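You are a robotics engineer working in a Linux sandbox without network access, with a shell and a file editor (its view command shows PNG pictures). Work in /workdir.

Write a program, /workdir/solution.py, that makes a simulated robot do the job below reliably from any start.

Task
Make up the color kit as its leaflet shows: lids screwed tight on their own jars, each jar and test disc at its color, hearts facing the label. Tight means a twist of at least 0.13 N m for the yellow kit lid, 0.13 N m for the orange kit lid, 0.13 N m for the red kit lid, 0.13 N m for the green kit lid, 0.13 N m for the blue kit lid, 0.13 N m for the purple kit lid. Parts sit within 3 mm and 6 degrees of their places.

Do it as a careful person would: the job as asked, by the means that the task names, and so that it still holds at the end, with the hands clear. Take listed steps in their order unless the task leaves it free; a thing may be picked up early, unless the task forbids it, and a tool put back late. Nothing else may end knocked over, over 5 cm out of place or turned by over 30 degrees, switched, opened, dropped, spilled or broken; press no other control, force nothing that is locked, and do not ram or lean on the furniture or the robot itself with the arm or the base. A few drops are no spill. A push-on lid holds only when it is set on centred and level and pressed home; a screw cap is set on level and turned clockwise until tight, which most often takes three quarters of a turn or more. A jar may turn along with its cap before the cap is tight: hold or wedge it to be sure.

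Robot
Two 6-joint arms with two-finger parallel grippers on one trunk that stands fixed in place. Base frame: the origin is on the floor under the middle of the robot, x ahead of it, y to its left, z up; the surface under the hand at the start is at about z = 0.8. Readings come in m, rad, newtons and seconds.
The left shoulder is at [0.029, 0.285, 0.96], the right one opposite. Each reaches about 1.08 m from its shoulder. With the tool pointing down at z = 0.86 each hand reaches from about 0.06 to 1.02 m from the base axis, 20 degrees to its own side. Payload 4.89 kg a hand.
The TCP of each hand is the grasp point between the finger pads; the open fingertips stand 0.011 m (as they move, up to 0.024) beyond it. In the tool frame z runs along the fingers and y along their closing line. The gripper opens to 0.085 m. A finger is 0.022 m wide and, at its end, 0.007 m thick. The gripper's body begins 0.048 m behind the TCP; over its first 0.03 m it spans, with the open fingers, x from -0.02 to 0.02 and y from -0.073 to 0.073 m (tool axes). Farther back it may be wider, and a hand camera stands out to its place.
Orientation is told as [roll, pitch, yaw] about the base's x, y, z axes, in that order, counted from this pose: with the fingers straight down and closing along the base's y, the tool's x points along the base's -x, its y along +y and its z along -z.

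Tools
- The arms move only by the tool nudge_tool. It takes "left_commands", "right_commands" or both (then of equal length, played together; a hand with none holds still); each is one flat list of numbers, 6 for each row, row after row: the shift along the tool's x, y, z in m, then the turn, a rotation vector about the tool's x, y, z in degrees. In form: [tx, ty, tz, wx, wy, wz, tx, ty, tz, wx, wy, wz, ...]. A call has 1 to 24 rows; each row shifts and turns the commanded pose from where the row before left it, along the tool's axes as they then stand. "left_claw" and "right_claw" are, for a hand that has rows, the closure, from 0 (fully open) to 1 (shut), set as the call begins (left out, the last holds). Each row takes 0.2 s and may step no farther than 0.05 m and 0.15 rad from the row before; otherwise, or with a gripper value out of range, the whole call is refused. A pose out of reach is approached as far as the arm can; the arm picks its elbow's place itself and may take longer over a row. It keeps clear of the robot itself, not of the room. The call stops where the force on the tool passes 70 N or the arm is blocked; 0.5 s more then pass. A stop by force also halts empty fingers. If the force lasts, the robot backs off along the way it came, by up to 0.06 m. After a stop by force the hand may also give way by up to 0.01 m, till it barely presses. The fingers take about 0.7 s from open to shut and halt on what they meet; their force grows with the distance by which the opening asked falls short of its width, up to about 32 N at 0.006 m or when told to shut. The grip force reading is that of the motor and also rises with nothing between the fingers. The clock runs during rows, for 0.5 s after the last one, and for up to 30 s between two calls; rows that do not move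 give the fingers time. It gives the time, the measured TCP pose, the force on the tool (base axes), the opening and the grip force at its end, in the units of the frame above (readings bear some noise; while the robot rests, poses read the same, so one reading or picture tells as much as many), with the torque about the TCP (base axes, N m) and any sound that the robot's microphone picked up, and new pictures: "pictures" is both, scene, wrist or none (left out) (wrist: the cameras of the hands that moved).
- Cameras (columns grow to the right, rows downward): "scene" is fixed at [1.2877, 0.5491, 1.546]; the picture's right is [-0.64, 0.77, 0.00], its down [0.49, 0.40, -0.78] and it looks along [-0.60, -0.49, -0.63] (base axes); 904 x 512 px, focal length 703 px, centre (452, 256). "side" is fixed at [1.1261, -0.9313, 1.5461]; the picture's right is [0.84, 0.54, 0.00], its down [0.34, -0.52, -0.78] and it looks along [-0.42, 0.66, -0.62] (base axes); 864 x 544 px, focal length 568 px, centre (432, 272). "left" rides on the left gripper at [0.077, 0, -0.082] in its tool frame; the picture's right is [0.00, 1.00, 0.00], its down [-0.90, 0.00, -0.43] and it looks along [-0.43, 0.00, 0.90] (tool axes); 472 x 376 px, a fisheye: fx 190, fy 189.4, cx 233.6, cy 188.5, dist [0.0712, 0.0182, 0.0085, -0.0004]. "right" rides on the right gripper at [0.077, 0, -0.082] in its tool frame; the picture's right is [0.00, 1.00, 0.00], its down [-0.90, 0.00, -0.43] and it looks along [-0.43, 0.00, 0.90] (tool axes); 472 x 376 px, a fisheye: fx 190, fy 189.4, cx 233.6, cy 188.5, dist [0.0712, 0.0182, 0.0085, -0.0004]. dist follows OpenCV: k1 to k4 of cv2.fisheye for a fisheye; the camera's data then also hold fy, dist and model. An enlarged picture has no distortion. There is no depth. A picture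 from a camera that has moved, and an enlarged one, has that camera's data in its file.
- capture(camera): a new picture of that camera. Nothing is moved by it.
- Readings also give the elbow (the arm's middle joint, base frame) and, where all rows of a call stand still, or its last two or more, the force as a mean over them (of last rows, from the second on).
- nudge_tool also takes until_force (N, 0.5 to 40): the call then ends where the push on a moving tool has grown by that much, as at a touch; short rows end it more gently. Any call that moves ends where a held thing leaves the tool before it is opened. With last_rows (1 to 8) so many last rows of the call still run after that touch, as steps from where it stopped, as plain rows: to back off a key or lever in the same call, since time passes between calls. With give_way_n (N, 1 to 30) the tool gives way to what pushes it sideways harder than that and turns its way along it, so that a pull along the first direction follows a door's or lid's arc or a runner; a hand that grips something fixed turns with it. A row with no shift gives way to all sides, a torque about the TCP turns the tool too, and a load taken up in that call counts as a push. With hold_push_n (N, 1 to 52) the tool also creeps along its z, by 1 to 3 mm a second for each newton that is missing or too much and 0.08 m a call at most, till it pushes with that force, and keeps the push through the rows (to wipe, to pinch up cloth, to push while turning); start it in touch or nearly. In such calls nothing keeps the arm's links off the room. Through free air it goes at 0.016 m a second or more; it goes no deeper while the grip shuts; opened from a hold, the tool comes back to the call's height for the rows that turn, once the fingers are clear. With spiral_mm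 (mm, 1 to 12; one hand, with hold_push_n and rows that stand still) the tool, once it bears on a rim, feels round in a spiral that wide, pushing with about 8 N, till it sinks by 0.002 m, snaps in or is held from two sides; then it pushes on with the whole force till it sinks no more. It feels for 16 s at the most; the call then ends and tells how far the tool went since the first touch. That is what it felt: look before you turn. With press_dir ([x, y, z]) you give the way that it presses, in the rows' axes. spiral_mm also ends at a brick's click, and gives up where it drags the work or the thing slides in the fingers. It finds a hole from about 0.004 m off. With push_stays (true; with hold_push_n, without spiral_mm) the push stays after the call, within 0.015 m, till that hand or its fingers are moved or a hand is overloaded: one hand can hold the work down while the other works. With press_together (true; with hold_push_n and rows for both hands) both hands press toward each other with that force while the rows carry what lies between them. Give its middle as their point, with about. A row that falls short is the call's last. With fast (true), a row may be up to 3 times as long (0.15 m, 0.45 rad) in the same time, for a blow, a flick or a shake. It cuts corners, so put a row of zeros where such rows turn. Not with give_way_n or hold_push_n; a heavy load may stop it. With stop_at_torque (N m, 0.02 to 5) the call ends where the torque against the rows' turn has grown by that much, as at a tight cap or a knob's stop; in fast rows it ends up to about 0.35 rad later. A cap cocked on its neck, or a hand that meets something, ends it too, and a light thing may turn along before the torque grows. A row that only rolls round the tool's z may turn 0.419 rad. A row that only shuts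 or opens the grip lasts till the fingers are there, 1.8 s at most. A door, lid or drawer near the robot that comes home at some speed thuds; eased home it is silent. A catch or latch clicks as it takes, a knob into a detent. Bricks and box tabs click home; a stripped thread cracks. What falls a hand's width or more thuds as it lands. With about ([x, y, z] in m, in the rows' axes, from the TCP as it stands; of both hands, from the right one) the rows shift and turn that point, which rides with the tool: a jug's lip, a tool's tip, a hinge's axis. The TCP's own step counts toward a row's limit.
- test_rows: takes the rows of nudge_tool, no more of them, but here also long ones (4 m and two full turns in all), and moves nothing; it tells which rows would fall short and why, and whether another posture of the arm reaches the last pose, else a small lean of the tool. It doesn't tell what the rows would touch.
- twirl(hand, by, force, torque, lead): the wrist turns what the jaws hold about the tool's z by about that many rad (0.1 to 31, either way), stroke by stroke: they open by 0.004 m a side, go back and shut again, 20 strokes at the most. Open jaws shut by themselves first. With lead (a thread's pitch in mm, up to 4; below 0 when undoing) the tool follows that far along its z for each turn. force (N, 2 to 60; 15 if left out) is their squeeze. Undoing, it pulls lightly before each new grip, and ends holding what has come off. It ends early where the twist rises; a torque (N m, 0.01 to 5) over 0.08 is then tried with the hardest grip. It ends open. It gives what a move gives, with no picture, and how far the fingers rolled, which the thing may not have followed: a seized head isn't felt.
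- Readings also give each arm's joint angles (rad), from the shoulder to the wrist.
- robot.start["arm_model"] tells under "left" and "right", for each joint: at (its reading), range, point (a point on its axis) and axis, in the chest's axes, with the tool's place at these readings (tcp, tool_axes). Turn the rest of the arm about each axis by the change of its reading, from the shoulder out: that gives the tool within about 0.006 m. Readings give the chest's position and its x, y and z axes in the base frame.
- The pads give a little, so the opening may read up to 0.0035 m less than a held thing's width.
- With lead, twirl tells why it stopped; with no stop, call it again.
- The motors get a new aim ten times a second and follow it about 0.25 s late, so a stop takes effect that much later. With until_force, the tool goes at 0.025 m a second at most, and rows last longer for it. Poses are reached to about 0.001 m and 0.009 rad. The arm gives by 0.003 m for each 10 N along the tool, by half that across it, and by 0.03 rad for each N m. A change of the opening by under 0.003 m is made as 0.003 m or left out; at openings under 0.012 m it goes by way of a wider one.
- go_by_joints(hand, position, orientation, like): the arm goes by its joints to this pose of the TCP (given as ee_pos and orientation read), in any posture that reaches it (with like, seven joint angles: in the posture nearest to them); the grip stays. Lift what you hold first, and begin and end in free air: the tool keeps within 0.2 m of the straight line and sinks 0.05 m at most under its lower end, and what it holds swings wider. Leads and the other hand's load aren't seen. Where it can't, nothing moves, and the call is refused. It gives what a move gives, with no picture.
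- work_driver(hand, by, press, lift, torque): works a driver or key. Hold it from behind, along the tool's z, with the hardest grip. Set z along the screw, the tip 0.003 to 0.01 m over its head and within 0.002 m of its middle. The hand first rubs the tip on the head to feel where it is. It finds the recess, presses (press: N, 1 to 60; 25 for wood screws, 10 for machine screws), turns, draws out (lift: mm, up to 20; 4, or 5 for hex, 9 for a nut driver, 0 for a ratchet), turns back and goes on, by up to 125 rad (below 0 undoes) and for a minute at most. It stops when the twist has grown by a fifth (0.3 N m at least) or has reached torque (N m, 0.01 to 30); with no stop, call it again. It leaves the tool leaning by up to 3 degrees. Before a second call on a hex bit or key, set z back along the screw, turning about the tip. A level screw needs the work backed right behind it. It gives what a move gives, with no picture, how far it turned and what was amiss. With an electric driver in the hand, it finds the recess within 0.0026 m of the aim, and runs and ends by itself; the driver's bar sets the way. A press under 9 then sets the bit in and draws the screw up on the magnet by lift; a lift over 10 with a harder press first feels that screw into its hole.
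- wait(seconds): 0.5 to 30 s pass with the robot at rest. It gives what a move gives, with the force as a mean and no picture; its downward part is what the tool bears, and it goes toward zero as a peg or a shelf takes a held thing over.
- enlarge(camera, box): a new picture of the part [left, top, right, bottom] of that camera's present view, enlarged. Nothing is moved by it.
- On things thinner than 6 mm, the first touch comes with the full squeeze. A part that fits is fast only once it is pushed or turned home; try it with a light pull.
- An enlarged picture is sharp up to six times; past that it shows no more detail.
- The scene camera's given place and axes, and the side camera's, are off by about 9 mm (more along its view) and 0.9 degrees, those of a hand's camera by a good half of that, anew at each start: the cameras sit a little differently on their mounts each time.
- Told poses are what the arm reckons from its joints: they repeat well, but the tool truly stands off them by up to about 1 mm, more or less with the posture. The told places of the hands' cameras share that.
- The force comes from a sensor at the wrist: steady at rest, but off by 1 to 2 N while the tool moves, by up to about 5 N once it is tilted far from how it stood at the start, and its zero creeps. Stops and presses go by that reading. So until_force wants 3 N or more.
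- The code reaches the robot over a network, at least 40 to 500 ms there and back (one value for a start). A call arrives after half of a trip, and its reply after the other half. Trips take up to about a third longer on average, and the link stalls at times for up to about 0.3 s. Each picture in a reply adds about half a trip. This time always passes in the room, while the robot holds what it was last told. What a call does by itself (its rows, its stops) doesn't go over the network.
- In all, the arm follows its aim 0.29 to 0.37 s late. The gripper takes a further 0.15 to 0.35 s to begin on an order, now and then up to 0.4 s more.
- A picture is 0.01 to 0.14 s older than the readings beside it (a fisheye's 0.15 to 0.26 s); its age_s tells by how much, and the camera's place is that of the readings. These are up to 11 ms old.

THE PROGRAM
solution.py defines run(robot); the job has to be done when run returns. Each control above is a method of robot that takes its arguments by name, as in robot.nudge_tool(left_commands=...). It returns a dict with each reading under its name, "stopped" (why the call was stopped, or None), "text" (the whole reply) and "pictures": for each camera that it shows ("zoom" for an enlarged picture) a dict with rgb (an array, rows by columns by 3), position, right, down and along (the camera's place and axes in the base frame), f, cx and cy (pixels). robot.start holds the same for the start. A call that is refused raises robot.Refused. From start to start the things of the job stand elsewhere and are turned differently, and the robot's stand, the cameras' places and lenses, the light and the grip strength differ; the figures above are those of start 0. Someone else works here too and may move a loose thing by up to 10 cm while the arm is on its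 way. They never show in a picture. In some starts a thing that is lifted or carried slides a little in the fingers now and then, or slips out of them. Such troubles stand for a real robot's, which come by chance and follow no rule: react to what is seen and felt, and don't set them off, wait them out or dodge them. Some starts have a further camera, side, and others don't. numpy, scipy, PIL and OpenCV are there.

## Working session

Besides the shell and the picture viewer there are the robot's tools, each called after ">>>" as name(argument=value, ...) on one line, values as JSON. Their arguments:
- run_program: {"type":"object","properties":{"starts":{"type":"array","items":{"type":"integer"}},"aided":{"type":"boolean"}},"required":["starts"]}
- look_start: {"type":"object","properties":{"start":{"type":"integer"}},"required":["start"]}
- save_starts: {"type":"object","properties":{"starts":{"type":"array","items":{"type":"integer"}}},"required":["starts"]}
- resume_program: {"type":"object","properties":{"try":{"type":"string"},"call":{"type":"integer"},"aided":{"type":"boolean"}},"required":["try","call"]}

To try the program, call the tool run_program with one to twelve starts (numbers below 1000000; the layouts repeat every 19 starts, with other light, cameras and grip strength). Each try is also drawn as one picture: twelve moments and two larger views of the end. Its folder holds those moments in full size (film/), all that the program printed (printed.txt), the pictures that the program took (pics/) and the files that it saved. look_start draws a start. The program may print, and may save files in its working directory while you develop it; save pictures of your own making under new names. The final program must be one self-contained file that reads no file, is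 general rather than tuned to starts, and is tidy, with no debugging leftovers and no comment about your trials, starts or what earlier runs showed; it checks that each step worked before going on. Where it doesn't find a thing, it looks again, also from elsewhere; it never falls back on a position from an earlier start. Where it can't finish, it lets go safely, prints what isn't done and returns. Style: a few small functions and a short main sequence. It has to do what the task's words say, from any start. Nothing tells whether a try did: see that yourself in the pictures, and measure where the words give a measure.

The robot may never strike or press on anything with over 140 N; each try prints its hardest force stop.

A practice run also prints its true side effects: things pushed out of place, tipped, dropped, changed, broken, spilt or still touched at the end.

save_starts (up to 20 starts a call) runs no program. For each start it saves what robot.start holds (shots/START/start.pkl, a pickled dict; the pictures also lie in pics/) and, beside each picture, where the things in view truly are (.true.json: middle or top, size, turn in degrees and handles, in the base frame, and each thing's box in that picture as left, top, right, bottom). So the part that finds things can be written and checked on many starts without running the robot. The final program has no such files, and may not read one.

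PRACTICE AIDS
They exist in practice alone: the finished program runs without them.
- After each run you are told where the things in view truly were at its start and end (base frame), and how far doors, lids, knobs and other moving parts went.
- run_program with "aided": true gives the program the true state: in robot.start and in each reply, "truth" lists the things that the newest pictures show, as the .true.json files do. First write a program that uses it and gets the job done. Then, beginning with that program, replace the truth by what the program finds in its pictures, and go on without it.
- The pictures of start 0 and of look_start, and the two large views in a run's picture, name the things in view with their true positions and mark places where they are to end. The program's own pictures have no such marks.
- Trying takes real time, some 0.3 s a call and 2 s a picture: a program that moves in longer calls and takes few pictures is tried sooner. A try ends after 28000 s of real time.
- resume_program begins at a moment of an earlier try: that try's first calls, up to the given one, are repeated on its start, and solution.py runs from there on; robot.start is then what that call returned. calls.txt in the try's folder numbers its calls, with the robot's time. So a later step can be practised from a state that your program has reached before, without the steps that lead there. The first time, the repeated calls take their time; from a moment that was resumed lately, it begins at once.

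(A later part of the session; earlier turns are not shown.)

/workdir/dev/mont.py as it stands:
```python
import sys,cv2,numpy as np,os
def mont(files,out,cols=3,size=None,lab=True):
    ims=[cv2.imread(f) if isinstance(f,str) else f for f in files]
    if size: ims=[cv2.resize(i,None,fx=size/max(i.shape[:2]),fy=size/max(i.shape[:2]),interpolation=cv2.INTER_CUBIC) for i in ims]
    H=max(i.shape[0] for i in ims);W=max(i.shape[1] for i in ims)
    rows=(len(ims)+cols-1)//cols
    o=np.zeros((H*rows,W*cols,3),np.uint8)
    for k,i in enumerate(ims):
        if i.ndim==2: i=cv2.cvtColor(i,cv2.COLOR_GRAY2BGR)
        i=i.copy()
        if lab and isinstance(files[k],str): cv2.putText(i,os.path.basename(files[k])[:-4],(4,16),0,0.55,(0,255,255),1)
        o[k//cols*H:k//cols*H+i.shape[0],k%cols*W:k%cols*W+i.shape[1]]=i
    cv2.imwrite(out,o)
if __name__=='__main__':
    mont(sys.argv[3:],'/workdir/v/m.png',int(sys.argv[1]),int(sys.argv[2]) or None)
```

View /workdir/v/m.png

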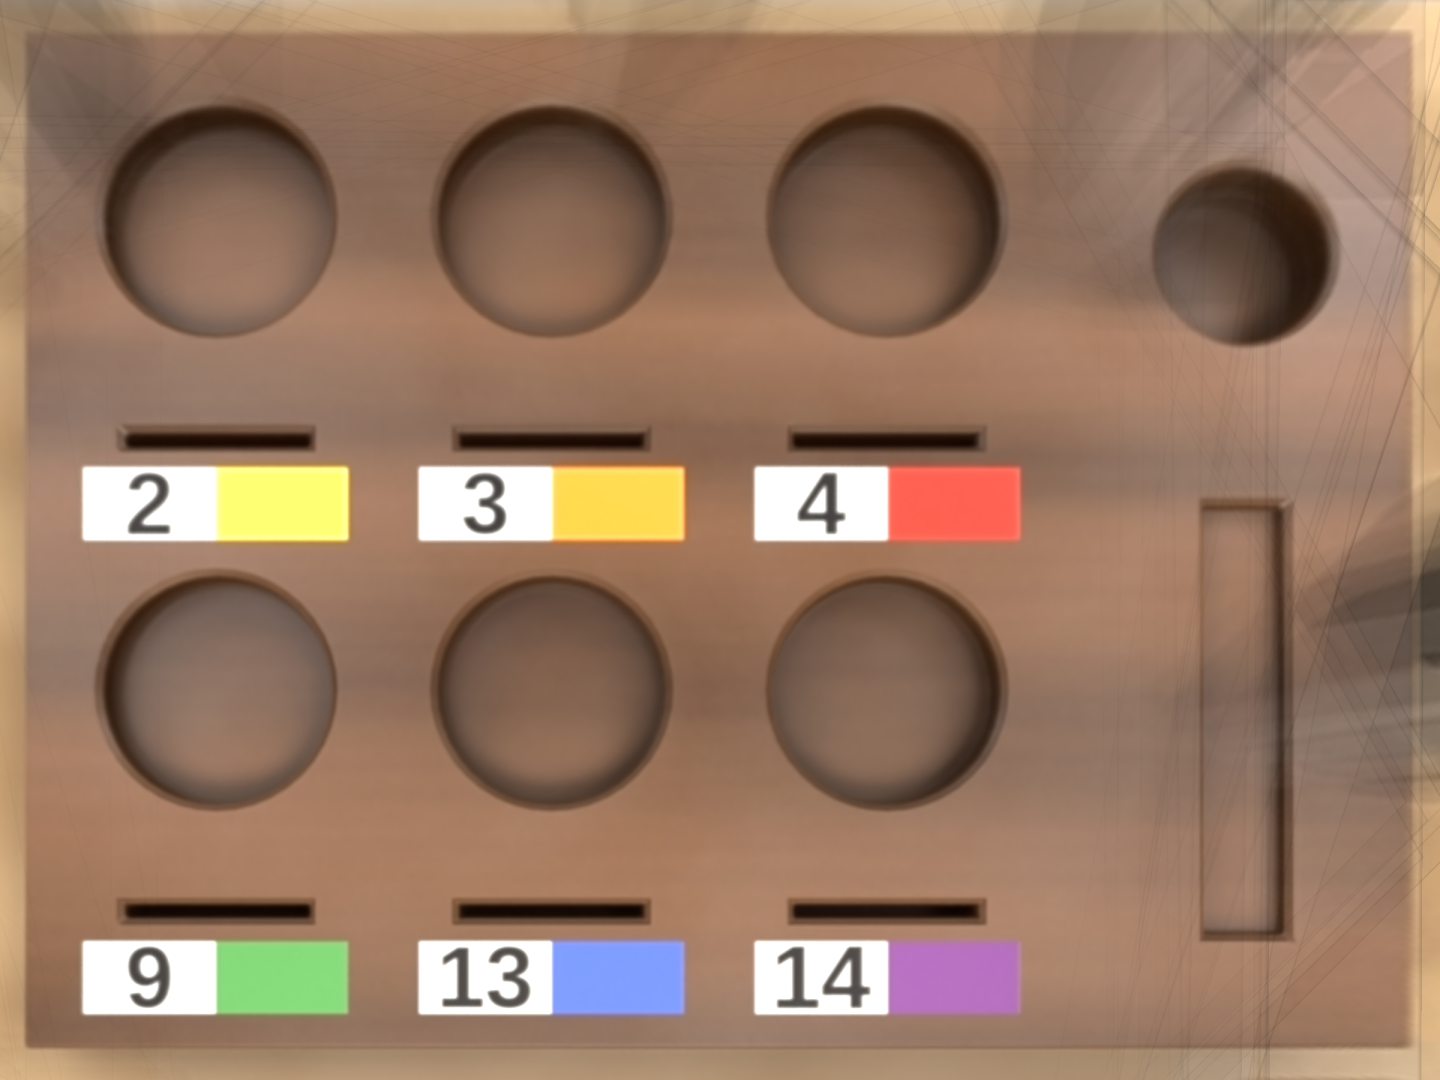

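```bash
cd /workdir; ls; ls dev; cat dev/p1.py
```

```text
dev
pics
runs
shots
solution.py
start0
v
c1.py
c2.py
c3.py
c4.py
c5.py
c6.py
c7.py
core.py
core_old.py
cs.py
d1.py
dbg.py
e1.py
e2.py
f1.py
f2.py
f3.py
f4.py
f5.py
k2.py
kin.py
lib0.py
mont.py
o1.py
p1.py
rect.py
t1.py
"""Makes up the color kit as its leaflet shows: jars, lids, test discs, graphite block and bottle.

The hand cameras are calibrated on the rack's labels. Each part is then found, measured, carried
to its place and checked there; a part that is not in its place is found and placed again.
"""
import itertools
from collections import namedtuple

import cv2
import numpy as np
from scipy.optimize import least_squares
from scipy.spatial.transform import Rotation

UP = np.array([0.0, 0.0, 1.0])
LEVEL = np.eye(3)
TOOL_DOWN = np.diag([-1.0, 1.0, -1.0])
CAMERA_IN_TOOL = np.array([0.077, 0.0, -0.082])
FULL_OPENING = 0.085
TABLE_TOP = 0.8

# Hue from, hue to (degrees) and least saturation of each color, in the leaflet's order.
HUES = {'purple': (262, 325, 0.2), 'blue': (214, 245, 0.3), 'green': (85, 155, 0.22),
        'red': (-14, 13, 0.45), 'orange': (20, 39, 0.56), 'yellow': (42, 68, 0.4)}

# The rack's frame lies in the middle of its top; x points from a label to its jar.
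RACK_TOP = TABLE_TOP + 0.021
RACK_HALF = np.array([0.085, 0.116])
POCKETS = {'purple': (-0.025, -0.028), 'blue': (-0.025, 0.028), 'green': (-0.025, 0.084),
           'red': (0.054, -0.028), 'orange': (0.054, 0.028), 'yellow': (0.054, 0.084)}
LABELS = {color: np.array([x - 0.048, y, 0.0]) for color, (x, y) in POCKETS.items()}


class Trouble(Exception):
    """A step did not work out."""


# ---------------------------------------------------------------- geometry

class Frame(namedtuple('Frame', 'centre axes')):
    """Where a thing is: its middle, and its axes as columns."""

    def point(self, local):
        return self.centre + np.asarray(local) @ self.axes.T

    def local(self, points):
        return (points - self.centre) @ self.axes

    def carry(self, inner):
        return Frame(self.point(inner.centre), self.axes @ inner.axes)

    def inverse(self):
        return Frame(-self.centre @ self.axes, self.axes.T)

    @property
    def lean(self):
        return lean_to(self.axes[:, 2])

    @property
    def tilt(self):
        return np.linalg.norm(self.lean)

    @property
    def yaw(self):
        x, y, _ = turn(-self.lean) @ self.axes[:, 0]
        return np.arctan2(y, x)


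def unit(vector):
    return vector / np.linalg.norm(vector)


def turn(rotvec):
    return Rotation.from_rotvec(rotvec).as_matrix()


def heading(angle):
    return np.array([np.cos(angle), np.sin(angle), 0.0])


def wrap(angle, period=2 * np.pi):
    return (angle + period / 2) % period - period / 2


def lean_to(axis):
    """The shortest rotation vector that takes the vertical to this axis."""
    normal = np.cross(UP, axis)
    return normal / max(np.linalg.norm(normal), 1e-9) * np.arccos(np.clip(axis[2], -1, 1))


def facing(axis, toward):
    """Axes with z along this axis and x turned toward that direction."""
    y = unit(np.cross(axis, toward))
    return np.c_[np.cross(y, axis), y, axis]


def level_grid(centre, half, step):
    x, y = (np.arange(-h, h, step) for h in half)
    return centre + x[:, None, None] * LEVEL[0] + y[None, :, None] * LEVEL[1]


# ---------------------------------------------------------------- outlines
# An outline maps a color (None for the part's own) to rows of a point and its outward direction.

def arc(radius, z, first, last, outward=None):
    angles = np.radians(np.arange(first, last + 1, 7))
    ring = np.c_[np.cos(angles), np.sin(angles), 0 * angles]
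    return np.c_[ring * radius + z * UP, ring if outward is None else np.tile(outward, (len(ring), 1))]


def edge(first, last, outward):
    return np.c_[np.linspace(first, last, 10), np.tile(outward, (10, 1))]


def flanks(radius, low, high):
    return np.vstack([edge((0, s * radius, low), (0, s * radius, high), (0, s, 0)) for s in (-1, 1)])


def rectangle(centre, x, y):
    rows = [edge((s * x, -0.8 * y, 0), (s * x, 0.8 * y, 0), (s, 0, 0)) for s in (-1, 1)]
    rows += [edge((-0.8 * x, s * y, 0), (0.8 * x, s * y, 0), (0, s, 0)) for s in (-1, 1)]
    return np.vstack(rows) + np.r_[centre, 0, 0, 0]


LABEL_OUTLINE = {None: rectangle((0, -0.011, 0), 0.006, 0.011), 'white': rectangle((0, 0.011, 0), 0.006, 0.011)}


# ---------------------------------------------------------------- pictures

class View:
    """A hand camera's picture, white-balanced, with the camera's corrected place."""

    def __init__(self, picture, gains, mount):
        self.data = picture
        self.rgb = np.clip(picture['rgb'] * (gains / 255), 0, 1).astype(np.float32)
        self.remount(mount)

    def remount(self, mount):
        told = np.array([self.data[k] for k in ('right', 'down', 'along')]).T
        self.eye = Frame(self.data['position'] + told @ mount[:3], told @ turn(mount[3:]))
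        return self

    def project(self, points):
        lens, seen = self.data, self.eye.local(points)
        if 'dist' in lens:
            off_axis = np.maximum(np.hypot(seen[..., 0], seen[..., 1]), 1e-9)
            angle = np.arctan2(off_axis, seen[..., 2])
            scale = angle * np.polyval(np.r_[lens['dist'][::-1], 1], angle ** 2) / off_axis
        else:
            scale = 1 / np.maximum(seen[..., 2], 1e-3)
        focus, middle = (lens['f'], lens.get('fy', lens['f'])), (lens['cx'] - 0.5, lens['cy'] - 0.5)
        return seen[..., :2] * scale[..., None] * focus + middle

    def pixels_per_metre(self, points):
        return self.data['f'] / self.eye.local(points)[..., 2]

    def sample(self, points):
        return pixels_at(self.rgb, self.project(points))


def pixels_at(image, uv):
    return cv2.remap(image, uv.astype(np.float32), None, cv2.INTER_LINEAR)


def white_balance(picture):
    """Channel gains that make the table, the commonest near-neutral surface, gray."""
    points = level_grid((0.72, 0.1, TABLE_TOP), (0.28, 0.5), 0.004)
    rgb = cv2.blur(View(picture, np.ones(3), np.zeros(6)).sample(points), (2, 2)).reshape(-1, 3)
    chroma = np.log(rgb[(rgb.min(1) > 0.2) & (rgb.max(1) < 0.96)])
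    chroma -= chroma.mean(1, keepdims=True)
    gray = np.zeros(3)
    for radius in (0.3, 0.15, 0.1, 0.06, 0.04):
        near = np.linalg.norm(chroma - gray, axis=1) < radius
        if near.any():
            gray = np.median(chroma[near], 0)
    return np.exp(-gray)


def color_mask(rgb, color):
    hue, saturation, value = cv2.split(cv2.cvtColor(rgb, cv2.COLOR_RGB2HSV))
    if color == 'white':
        return (saturation < 0.22) & (value > 0.35)
    if color == 'graphite':
        return (saturation * value < 0.09) & (value < 0.36) & (value > 0)
    low, high, least = HUES[color]
    bright = value > (0.4 if color in ('orange', 'yellow') else 0.15)
    return ((hue - low) % 360 < high - low) & (saturation > least) & bright


def patches(mask, points, least, most):
    """Frames of the mask's patches whose pixel count lies in this range, with y along their length."""
    count, labels, stats, _ = cv2.connectedComponentsWithStats(mask.astype(np.uint8))
    for number in range(1, count):
        if least < stats[number, cv2.CC_STAT_AREA] < most:
            inside = points[labels == number]
            across = np.linalg.eigh(np.cov(inside[:, :2].T))[1][:, 0]
            yield Frame(inside.mean(0), facing(UP, np.r_[across, 0]))


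def outline_samples(view, outline, color, guess):
    """A function that gives, for changes of the guess, the pixels just inside and outside the outline."""
    layers = [(cv2.GaussianBlur(np.dstack([view.rgb, color_mask(view.rgb, shade or color)]), (0, 0), 0.8), rows)
              for shade, rows in outline.items()]
    scale = view.pixels_per_metre(guess.centre)

    def samples(changes, gap):
        centres, axes = guess.centre + changes[:, None, :3], (guess.axes @ turn(changes[:, 3:])).transpose(0, 2, 1)
        for image, rows in layers:
            uv = view.project(centres + rows[:, :3] @ axes)
            out = view.project(centres + (rows[:, :3] + 1e-4 * rows[:, 3:]) @ axes) - uv
            out *= max(gap * scale, 1.0) / (np.linalg.norm(out, axis=-1, keepdims=True) + 1e-9)
            yield pixels_at(image, uv - out), pixels_at(image, uv + out)
    return samples


def likeness(inner, outer):
    """Near 1 where the inside is evenly of the wanted color and the outside is not."""
    shade = inner[..., :3].mean(1, keepdims=True)
    near, far = (np.linalg.norm(side[..., :3] - shade, axis=-1) for side in (inner, outer))
    return ((far - near) / (far + near + 0.08) * inner[..., 3]).mean(1)


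def contrast(inner, outer):
    return np.sqrt(np.linalg.norm((inner - outer)[..., :3], axis=-1)).mean(1)


def fit_outline(view, outline, color, guess, spread, count=300):
    """The frame near the guess in which the outline best follows the picture, and how well (0 to 1).

    A cross-entropy search over shift and turn, from coarse color regions down to sharp edges.
    """
    samples = outline_samples(view, outline, color, guess)
    random, mean, cover = np.random.default_rng(0), np.zeros(6), np.diag(np.square(spread))
    for measure, gaps in ((likeness, np.geomspace(0.0025, 0.0004, 28)), (contrast, [0.0003] * 14)):
        for gap in gaps:
            changes = random.multivariate_normal(mean, cover, count, check_valid='ignore')
            scores = sum(measure(*pair) for pair in samples(changes, gap))
            best = changes[np.argsort(-scores)[:count // 8]]
            cover, mean = (cover + (best - mean).T @ (best - mean) / len(best)) / 2, best.mean(0)
        cover *= 9
    score = min(likeness(*pair)[0] for pair in samples(mean[None], 0.0006))
    return Frame(guess.centre + mean[:3], guess.axes @ turn(mean[3:])), score


# ---------------------------------------------------------------- the rack

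def rack_at(x, y, yaw):
    return Frame(np.array([x, y, RACK_TOP]), turn(yaw * UP))


def spot_rack(view):
    """The rack's rough frame, from the pattern that the colored halves of its labels make."""
    points = level_grid((0.62, 0.0, RACK_TOP), (0.3, 0.4), 0.001)
    rgb = view.sample(points)
    found = {c: [complex(*p.centre[:2]) for p in patches(color_mask(rgb, c), points, 60, 450)] for c in LABELS}
    model = {c: complex(x, y - 0.011) for c, (x, y, _) in LABELS.items()}
    best = []
    for a, b in itertools.combinations(LABELS, 2):
        for p, q in itertools.product(found[a], found[b]):
            spin = (q - p) / (model[b] - model[a])
            if abs(abs(spin) - 1) < 0.08:
                pairs = [(model[c], r) for c in LABELS for r in found[c]
                         if abs(p + spin * (model[c] - model[a]) - r) < 0.006]
                best = max(best, pairs, key=len)
    if len(best) < 4:
        return None
    model, seen = np.array(best).T
    yaw = np.angle(np.vdot(model - model.mean(), seen - seen.mean()))
    centre = seen.mean() - np.exp(1j * yaw) * model.mean()
    return rack_at(centre.real, centre.imag, yaw)


def read_labels(view, rack):
    """Pixels of the middles of those labels that show clearly near their places on this rack."""
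    marks = {}
    for color, place in LABELS.items():
        guess = Frame(rack.point(place), rack.axes)
        label, score = fit_outline(view, LABEL_OUTLINE, color, guess, [0.002, 0.002, 0.001, 0, 0, 0.01], 120)
        if score > 0.3:
            marks[color] = view.project(label.centre)
    return marks


def label_errors(view, rack, marks):
    """How far the seen labels lie from the rack's, in mm."""
    points = rack.point([LABELS[color] for color in marks])
    return ((view.project(points) - list(marks.values())) * 1000 / view.pixels_per_metre(points)[:, None]).ravel()


def fit_rack(view, rack, marks):
    fit = least_squares(lambda x: label_errors(view, rack_at(*x), marks), [*rack.centre[:2], rack.yaw],
                        loss='soft_l1', f_scale=0.3, x_scale=0.01)
    return rack_at(*fit.x)


def fit_mount(sightings, rack):
    """The camera's true seat on the hand, from pictures of the labels, and the misfit in mm."""
    def errors(x):
        seen = [label_errors(view.remount(x[3:]), rack_at(*x[:3]), marks) for view, marks in sightings]
        return np.concatenate(seen + [x[3:6] / 0.05, x[6:] / 0.1])

    fit = least_squares(errors, np.r_[rack.centre[:2], rack.yaw, np.zeros(6)],
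                        loss='soft_l1', f_scale=0.3, x_scale=0.01)
    return fit.x[3:], np.sqrt(np.mean(fit.fun ** 2))
```

```bash
cd /workdir; cat dev/core.py | sed -n 1,400p; cat dev/dbg.py; cat dev/d1.py; cat dev/c6.py
```

```text
"""Makes up the color kit as its leaflet shows: jars, lids, test discs, graphite block, bottle."""
import itertools

import cv2
import numpy as np
from scipy.optimize import least_squares
from scipy.spatial.transform import Rotation

UP = np.array([0.0, 0.0, 1.0])
TOOL_DOWN = np.diag([-1.0, 1.0, -1.0])
CAMERA_IN_TOOL = np.array([0.077, 0.0, -0.082])
FULL_OPENING = 0.085

# Hue from, hue to (degrees) and least saturation of each color, after white balance.
HUES = {'purple': (262, 325, 0.2), 'blue': (214, 245, 0.3), 'green': (85, 155, 0.22),
        'red': (-14, 13, 0.45), 'orange': (20, 39, 0.56), 'yellow': (42, 68, 0.4)}
LABEL_RGB = {'purple': (115, 72, 128), 'blue': (70, 92, 175), 'green': (72, 135, 70),
             'red': (195, 58, 50), 'orange': (235, 135, 40), 'yellow': (222, 190, 62)}

# The rack's frame lies in the middle of its top; x points from a label to its jar.
RACK_HALF = np.array([0.085, 0.116])
POCKETS = {'purple': (-0.025, -0.028), 'blue': (-0.025, 0.028), 'green': (-0.025, 0.084),
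           'red': (0.0535, -0.028), 'orange': (0.0535, 0.028), 'yellow': (0.0535, 0.084)}
LABEL_FROM_POCKET, SLOT_FROM_POCKET = -0.0477, -0.0367
LABEL_HALF = np.array([0.006, 0.022])
BOTTLE_POCKET, BLOCK_POCKET = (0.0475, -0.0885), (-0.030, -0.0885)


class Trouble(Exception):
    """A step did not work out."""


# ---------------------------------------------------------------- geometry

def unit(v):
    return v / np.linalg.norm(v)


def turn(rotvec):
    return Rotation.from_rotvec(rotvec).as_matrix()


def heading(angle):
    return np.array([np.cos(angle), np.sin(angle), 0.0])


def wrap(angle, period=2 * np.pi):
    return (angle + period / 2) % period - period / 2


def lean_to(axis):
    """The shortest rotation vector that takes the vertical to this axis."""
    normal = np.cross(UP, axis)
    return normal / max(np.linalg.norm(normal), 1e-9) * np.arccos(np.clip(axis[2], -1, 1))


def tool_axes(yaw, lean=(0, 0, 0)):
    return turn(lean) @ turn(yaw * UP) @ TOOL_DOWN


def tip_reach(opening):
    """How far the fingertips stand beyond the TCP: they swing on an arc as they shut."""
    return np.sqrt(0.0575 ** 2 - (opening / 2 - 0.0055) ** 2) - 0.0335


# ---------------------------------------------------------------- pictures

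class View:
    """A hand camera's picture, white-balanced, with the camera's corrected place."""

    def __init__(self, picture, gains, mount):
        self.data = picture
        self.rgb = np.clip(picture['rgb'] * (gains / 255), 0, 1).astype(np.float32)
        self.remount(mount)

    def remount(self, mount):
        told = np.array([self.data[k] for k in ('right', 'down', 'along')]).T
        self.origin = self.data['position'] + told @ mount[:3]
        self.axes = told @ turn(mount[3:])
        return self

    def project(self, points):
        c = self.data
        d = (np.asarray(points) - self.origin) @ self.axes
        if 'dist' in c:
            r = np.maximum(np.hypot(d[..., 0], d[..., 1]), 1e-9)
            angle = np.arctan2(r, d[..., 2])
            scale = angle * np.polyval(np.r_[c['dist'][::-1], 1], angle ** 2) / r
        else:
            scale = 1 / np.maximum(d[..., 2], 1e-3)
        return d[..., :2] * scale[..., None] * [c['f'], c.get('fy', c['f'])] + [c['cx'] - 0.5, c['cy'] - 0.5]

    def pixels(self, uv):
        uv = uv.astype(np.float32)
        return cv2.remap(self.rgb, uv[..., 0], uv[..., 1], cv2.INTER_LINEAR)

    def sample(self, points):
        return self.pixels(self.project(points))


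def white_balance(picture):
    """Channel gains that make the table, the commonest near-neutral surface, gray."""
    points = level_grid((0.72, 0.1, 0.8), (0.28, 0.5), 0.004)
    rgb = cv2.blur(View(picture, np.ones(3), np.zeros(6)).sample(points), (2, 2)).reshape(-1, 3)
    chroma = np.log(rgb[(rgb.min(1) > 0.2) & (rgb.max(1) < 0.96)])
    chroma -= chroma.mean(1, keepdims=True)
    gray = np.zeros(3)
    for radius in (0.3, 0.15, 0.1, 0.06, 0.04):
        near = np.linalg.norm(chroma - gray, axis=1) < radius
        if near.any():
            gray = np.median(chroma[near], 0)
    return np.exp(-gray)


def level_grid(centre, half, step, yaw=0.0):
    """Points of a level rectangle; rows run along its x, columns along its y."""
    x, y = (np.arange(-round(h / step), round(h / step) + 1) * step for h in half)
    return centre + x[:, None, None] * heading(yaw) + y[None, :, None] * heading(yaw + np.pi / 2)


def color_mask(rgb, color):
    hue, saturation, value = cv2.split(cv2.cvtColor(rgb, cv2.COLOR_RGB2HSV))
    low, high, least = HUES[color]
    bright = value > (0.4 if color in ('orange', 'yellow') else 0.15)
    return ((hue - low) % 360 < high - low) & (saturation > least) & bright


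def blobs(mask, points, least, most):
    """Middles of the mask's patches whose pixel count lies in this range."""
    _, _, stats, middles = cv2.connectedComponentsWithStats(mask.astype(np.uint8))
    return [points[round(v), round(u)] for (u, v), area in zip(middles[1:], stats[1:, 4]) if least < area < most]


# ---------------------------------------------------------------- the rack

class Rack:
    def __init__(self, centre, yaw):
        self.centre, self.yaw = np.array(centre, float), yaw

    def point(self, x, y, z=0.0):
        return self.centre + turn(self.yaw * UP) @ [x, y, z]

    def beside(self, color, offset=0.0, z=0.0):
        """A point on the line through a color's label, slot and pocket."""
        return self.point(POCKETS[color][0] + offset, POCKETS[color][1], z)

    def label(self, color):
        return self.beside(color, LABEL_FROM_POCKET)

    def distance(self, points):
        local = ((points - self.centre) @ turn(self.yaw * UP))[..., :2]
        return np.linalg.norm(np.maximum(np.abs(local) - RACK_HALF, 0), axis=-1)


def spot_rack(view, top):
    """The rack's rough place, from the pattern that the colored halves of its labels make."""
    points = level_grid((0.62, 0.0, top), (0.3, 0.4), 0.001)
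    rgb = view.sample(points)
    found = {c: [complex(*p[:2]) for p in blobs(color_mask(rgb, c), points, 60, 450)] for c in POCKETS}
    model = {c: complex(x + LABEL_FROM_POCKET, y - LABEL_HALF[1] / 2) for c, (x, y) in POCKETS.items()}
    best = []
    for a, b in itertools.combinations(POCKETS, 2):
        for p, q in itertools.product(found[a], found[b]):
            spin = (q - p) / (model[b] - model[a])
            if abs(abs(spin) - 1) < 0.08:
                pairs = [(model[c], r) for c in POCKETS for r in found[c]
                         if abs(p + spin * (model[c] - model[a]) - r) < 0.006]
                best = max(best, pairs, key=len)
    if len(best) < 4:
        return None
    model, seen = np.array(best).T
    yaw = np.angle(np.vdot(model - model.mean(), seen - seen.mean()))
    centre = seen.mean() - np.exp(1j * yaw) * model.mean()
    return Rack((centre.real, centre.imag, top), yaw)


def read_labels(view, rack, search):
    """Pixels of the middles of those labels that show whole, within search of their expected places."""
    step, margin, marks = 0.0002, 0.002, {}
    for color in POCKETS:
        local = level_grid(np.zeros(3), LABEL_HALF + margin, step)
        inside = np.clip((LABEL_HALF - np.abs(local[..., :2])) / step + 0.5, 0, 1).prod(-1, keepdims=True)
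        white = np.clip(local[..., 1:2] / step + 0.5, 0, 1)
        face = white * (190, 190, 190) + (1 - white) * LABEL_RGB[color]
        template = cv2.GaussianBlur(np.float32(inside * face + (1 - inside) * (100, 76, 62)), (0, 0), 1.5)
        patch = view.sample(level_grid(rack.label(color), LABEL_HALF + margin + search, step, rack.yaw))
        match = cv2.matchTemplate(patch, template, cv2.TM_CCOEFF_NORMED)
        i, j = np.unravel_index(match.argmax(), match.shape)
        if match[i, j] > 0.75 and 0 < i < len(match) - 1 and 0 < j < len(match) - 1:
            fine = [(a - c) / (2 * (a - 2 * b + c)) for a, b, c in (match[i - 1:i + 2, j], match[i, j - 1:j + 2])]
            shift = (np.array([i, j]) + fine - len(match) // 2) * step
            marks[color] = view.project(rack.label(color) + turn(rack.yaw * UP) @ [*shift, 0])
    return marks


def label_errors(view, rack, marks):
    """How far the seen labels lie from the rack's, in mm."""
    points = np.array([rack.label(color) for color in marks])
    depth = (points - view.origin) @ view.axes[:, 2]
    return ((view.project(points) - list(marks.values())) * depth[:, None] * 1000 / view.data['f']).ravel()


def fit_mount(views, rack):
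    """The camera's true seat on the hand, and the rack's place, from pictures of the labels."""
    def errors(x):
        guess = Rack((x[0], x[1], rack.centre[2]), x[2])
        seen = [label_errors(view.remount(x[3:]), guess, marks) for view, marks in sightings if marks]
        return np.concatenate(seen + [x[3:6] / 0.05, x[6:] / 0.1])

    x = np.r_[rack.centre[:2], rack.yaw, np.zeros(6)]
    for search in (0.02, 0.004):
        rack = Rack((x[0], x[1], rack.centre[2]), x[2])
        sightings = [(view, read_labels(view.remount(x[3:]), rack, search)) for view in views]
        if sum(len(marks) >= 4 for _, marks in sightings) < 3:
            raise Trouble('the labels of the rack are not in sight')
        fit = least_squares(errors, x, loss='soft_l1', f_scale=0.5, x_scale=0.01)
        x = fit.x
    return x[3:], Rack((x[0], x[1], rack.centre[2]), x[2]), np.sqrt(np.mean(fit.fun ** 2))


# ---------------------------------------------------------------- an arm

class Arm:
    """One arm with its gripper and camera. A pose is a place, a yaw and a lean from the vertical."""

    def __init__(self, robot, side, readings):
        self.robot, self.side, self.readings = robot, side, readings
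        self.sign = 1 if side == 'left' else -1
        self.gains = white_balance(robot.start['pictures'][side])
        self.mount = np.zeros(6)

    def call(self, tool, **args):
        reply = getattr(self.robot, tool)(**args)
        self.readings.update(reply)
        return reply

    def read(self, name):
        return np.array(self.readings[f'{self.side}_{name}'])

    @property
    def place(self):
        return self.read('ee_pos')

    @property
    def axes(self):
        return Rotation.from_euler('xyz', self.read('orientation')).as_matrix() @ TOOL_DOWN

    @property
    def lean(self):
        return lean_to(-self.axes[:, 2])

    @property
    def yaw(self):
        """The yaw as the wrist is wound, so it may pass half a turn."""
        joints = self.read('joint angles')
        wound = self.sign * (joints[6] - joints[0])
        back = -(turn(-self.lean) @ self.axes)[:, 0]
        return wound + wrap(np.arctan2(back[1], back[0]) - wound)

    def play(self, rows, opening=None, **options):
        """Runs rows, in as many calls as they need; returns why they were stopped, or None."""
        if opening is not None:
            options[f'{self.side}_claw'] = float(np.clip(1 - opening / FULL_OPENING, 0, 1))
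        for first in range(0, len(rows), 24):
            options[f'{self.side}_commands'] = np.ravel(rows[first:first + 24]).astype(float).tolist()
            stopped = self.call('nudge_tool', **options)['stopped']
            if stopped:
                return stopped
        return None

    def rows_through(self, poses, step, swing):
        rows, axes = [], self.axes
        last = np.r_[self.place, self.yaw, self.lean]
        for pose in poses:
            change = np.r_[pose] - last
            length = max(np.linalg.norm(change[:3]) / step, (abs(change[3]) + np.linalg.norm(change[4:])) / swing)
            count = max(1, int(np.ceil(length)))
            for _ in range(count):
                last = last + change / count
                ahead = tool_axes(last[3], last[4:])
                rows.append(np.r_[axes.T @ change[:3] / count, Rotation.from_matrix(axes.T @ ahead).as_rotvec(True)])
                axes = ahead
        return rows

    def move(self, *poses, opening=None, settle=0):
        rows = self.rows_through(poses, 0.045, 0.3) + [np.zeros(6)] * settle
        return self.play(rows, opening, fast=bool(np.linalg.norm(np.array(rows)[:, 3:], axis=1).max() > 8.5))

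    def feel(self, pose, force, step=0.004):
        return self.play(self.rows_through([pose], step, 0.1), until_force=force)

    def look(self):
        return View(self.call('capture', camera=self.side)['pictures'][self.side], self.gains, self.mount)

    def zoom(self, points, margin=0.0):
        """An enlarged picture that holds these points and a margin round them."""
        lens = dict(self.robot.start['pictures'][self.side])
        start = Rotation.from_euler('xyz', self.robot.start[f'{self.side}_orientation']).as_matrix() @ TOOL_DOWN
        ride = self.axes @ start.T
        lens.update({k: ride @ lens[k] for k in ('right', 'down', 'along')},
                    position=self.place + self.axes @ CAMERA_IN_TOOL)
        points = np.reshape(points, (-1, 3))
        uv = View(lens, self.gains, self.mount).project(points)
        pad = margin * lens['f'] / np.linalg.norm(points.mean(0) - lens['position'])
        size = np.array(lens['rgb'].shape[1::-1])
        box = np.r_[np.clip(uv.min(0) - pad, 0, size - 40), np.clip(uv.max(0) + pad, 40, size)]
        reply = self.call('enlarge', camera=self.side, box=box.round().astype(int).tolist())
        return View(reply['pictures']['zoom'], self.gains, self.mount)


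def pose(place, yaw=0.0, lean=(0.0, 0.0, 0.0)):
    return np.r_[place, yaw, lean]

import time, pickle
T0=time.time()
def keep(name,arm,view):
    cv2.imwrite(name+'.png',view.data['rgb'][:,:,::-1])
    pickle.dump(dict(pic=view.data,gains=arm.gains,mount=arm.mount,side=arm.side,readings={k:v for k,v in arm.readings.items() if k not in('pictures','arm_model')}),open(name+'.pkl','wb'))
    return view
def truth(arm,name): return [t for t in arm.readings['truth'] if t['name']==name][0]
def show(arm,tag):
    l=arm.readings;h=arm.side
    print(tag,'rt%.0f'%(time.time()-T0),l['clock'],l[h+'_ee_pos'],l[h+'_orientation'],'F',l[h+'_force'],'T',l[h+'_torque'],'w',l[h+'_gripper_width'],'|',(l['stopped'] or '')[:90],[x[:150] for x in l['text'].split('\n') if not x.startswith(('left_','right_','left j','right j','chest','clock','stopped'))])
import sys,pickle,numpy as np,time
sys.path.insert(0,'/workdir/dev')
from p1 import *
from mont import mont
np.set_printoptions(suppress=True,linewidth=200)
def load(f):
    d=pickle.load(open(f,'rb')); v=View(d['pic'],d['gains'],d['mount']); v.d=d; return v
from d1 import *
num=den=0;res={c:[] for c in POCKETS}
for s,a,ks in ((0,'l',range(4)),(0,'r',range(6)),(6,'l',range(6)),(6,'r',range(6)),(10,'l',range(6)),(10,'r',range(6)),(15,'l',range(6))):
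    views=[load(f'runs/011_start{s}/{a}cal{k}.pkl').remount(np.zeros(6)) for k in ks]
    t0=time.time();S=[(v,read_labels(v,spot_rack(v))) for v in views];t0=time.time()-t0
    r=spot_rack(views[0])
    print(s,a,[len(m) for v,m in S],[round(fit_outline(views[2],LABEL_OUTLINE,c,Frame(spot_rack(views[2]).point(p),r.axes),[0.002,0.002,0.001,0,0,0.01],120)[1],2).item() for c,p in LABELS.items()],round(t0,1))
    S=[x for x in S if x[1]]
    m4,e4=fit_mount(S[:4],r); m,e=fit_mount(S,r)
    G=[fit_rack(v.remount(m),r,k) for v,k in S]; g=rack_at(*np.mean([[*q.centre[:2],q.yaw] for q in G],0))
    t=[t for t in views[0].d['readings']['truth'] if 'rack' in t['name']][0]
    print('   ',(g.centre[:2]-t['centre'][:2]).round(4),np.degrees([q.yaw for q in G]).round(2),t['yaw'],(m[:3]*1000).round(1),np.degrees(m[3:]).round(2),e.round(3),'4views',((m4-m)*1000).round(1))
    for (v,k),q in zip(S,G):
        for c,uv in k.items():
            d=least_squares(lambda d:v.project(q.point(LABELS[c]+[d[0],d[1],0]))-uv,[0,0],x_scale=1e-3).x; res[c].append(d)
        im=v.sample(q.point(level_grid((0,0,0),(0.09,0.12),0.0001))); ok=(im.sum(-1,keepdims=True)>0); num=num+im*ok; den=den+ok
for c in res: print(c,(np.mean(res[c],0)*1000).round(2),(np.std(res[c],0)*1000).round(2))
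avg=num/np.maximum(den,1); np.save('v/avg.npy',avg); cv2.imwrite('v/m.png',cv2.resize(np.clip(avg[::-1,::-1,::-1]*400,0,255).astype(np.uint8),None,fx=0.6,fy=0.6,interpolation=cv2.INTER_AREA))
```

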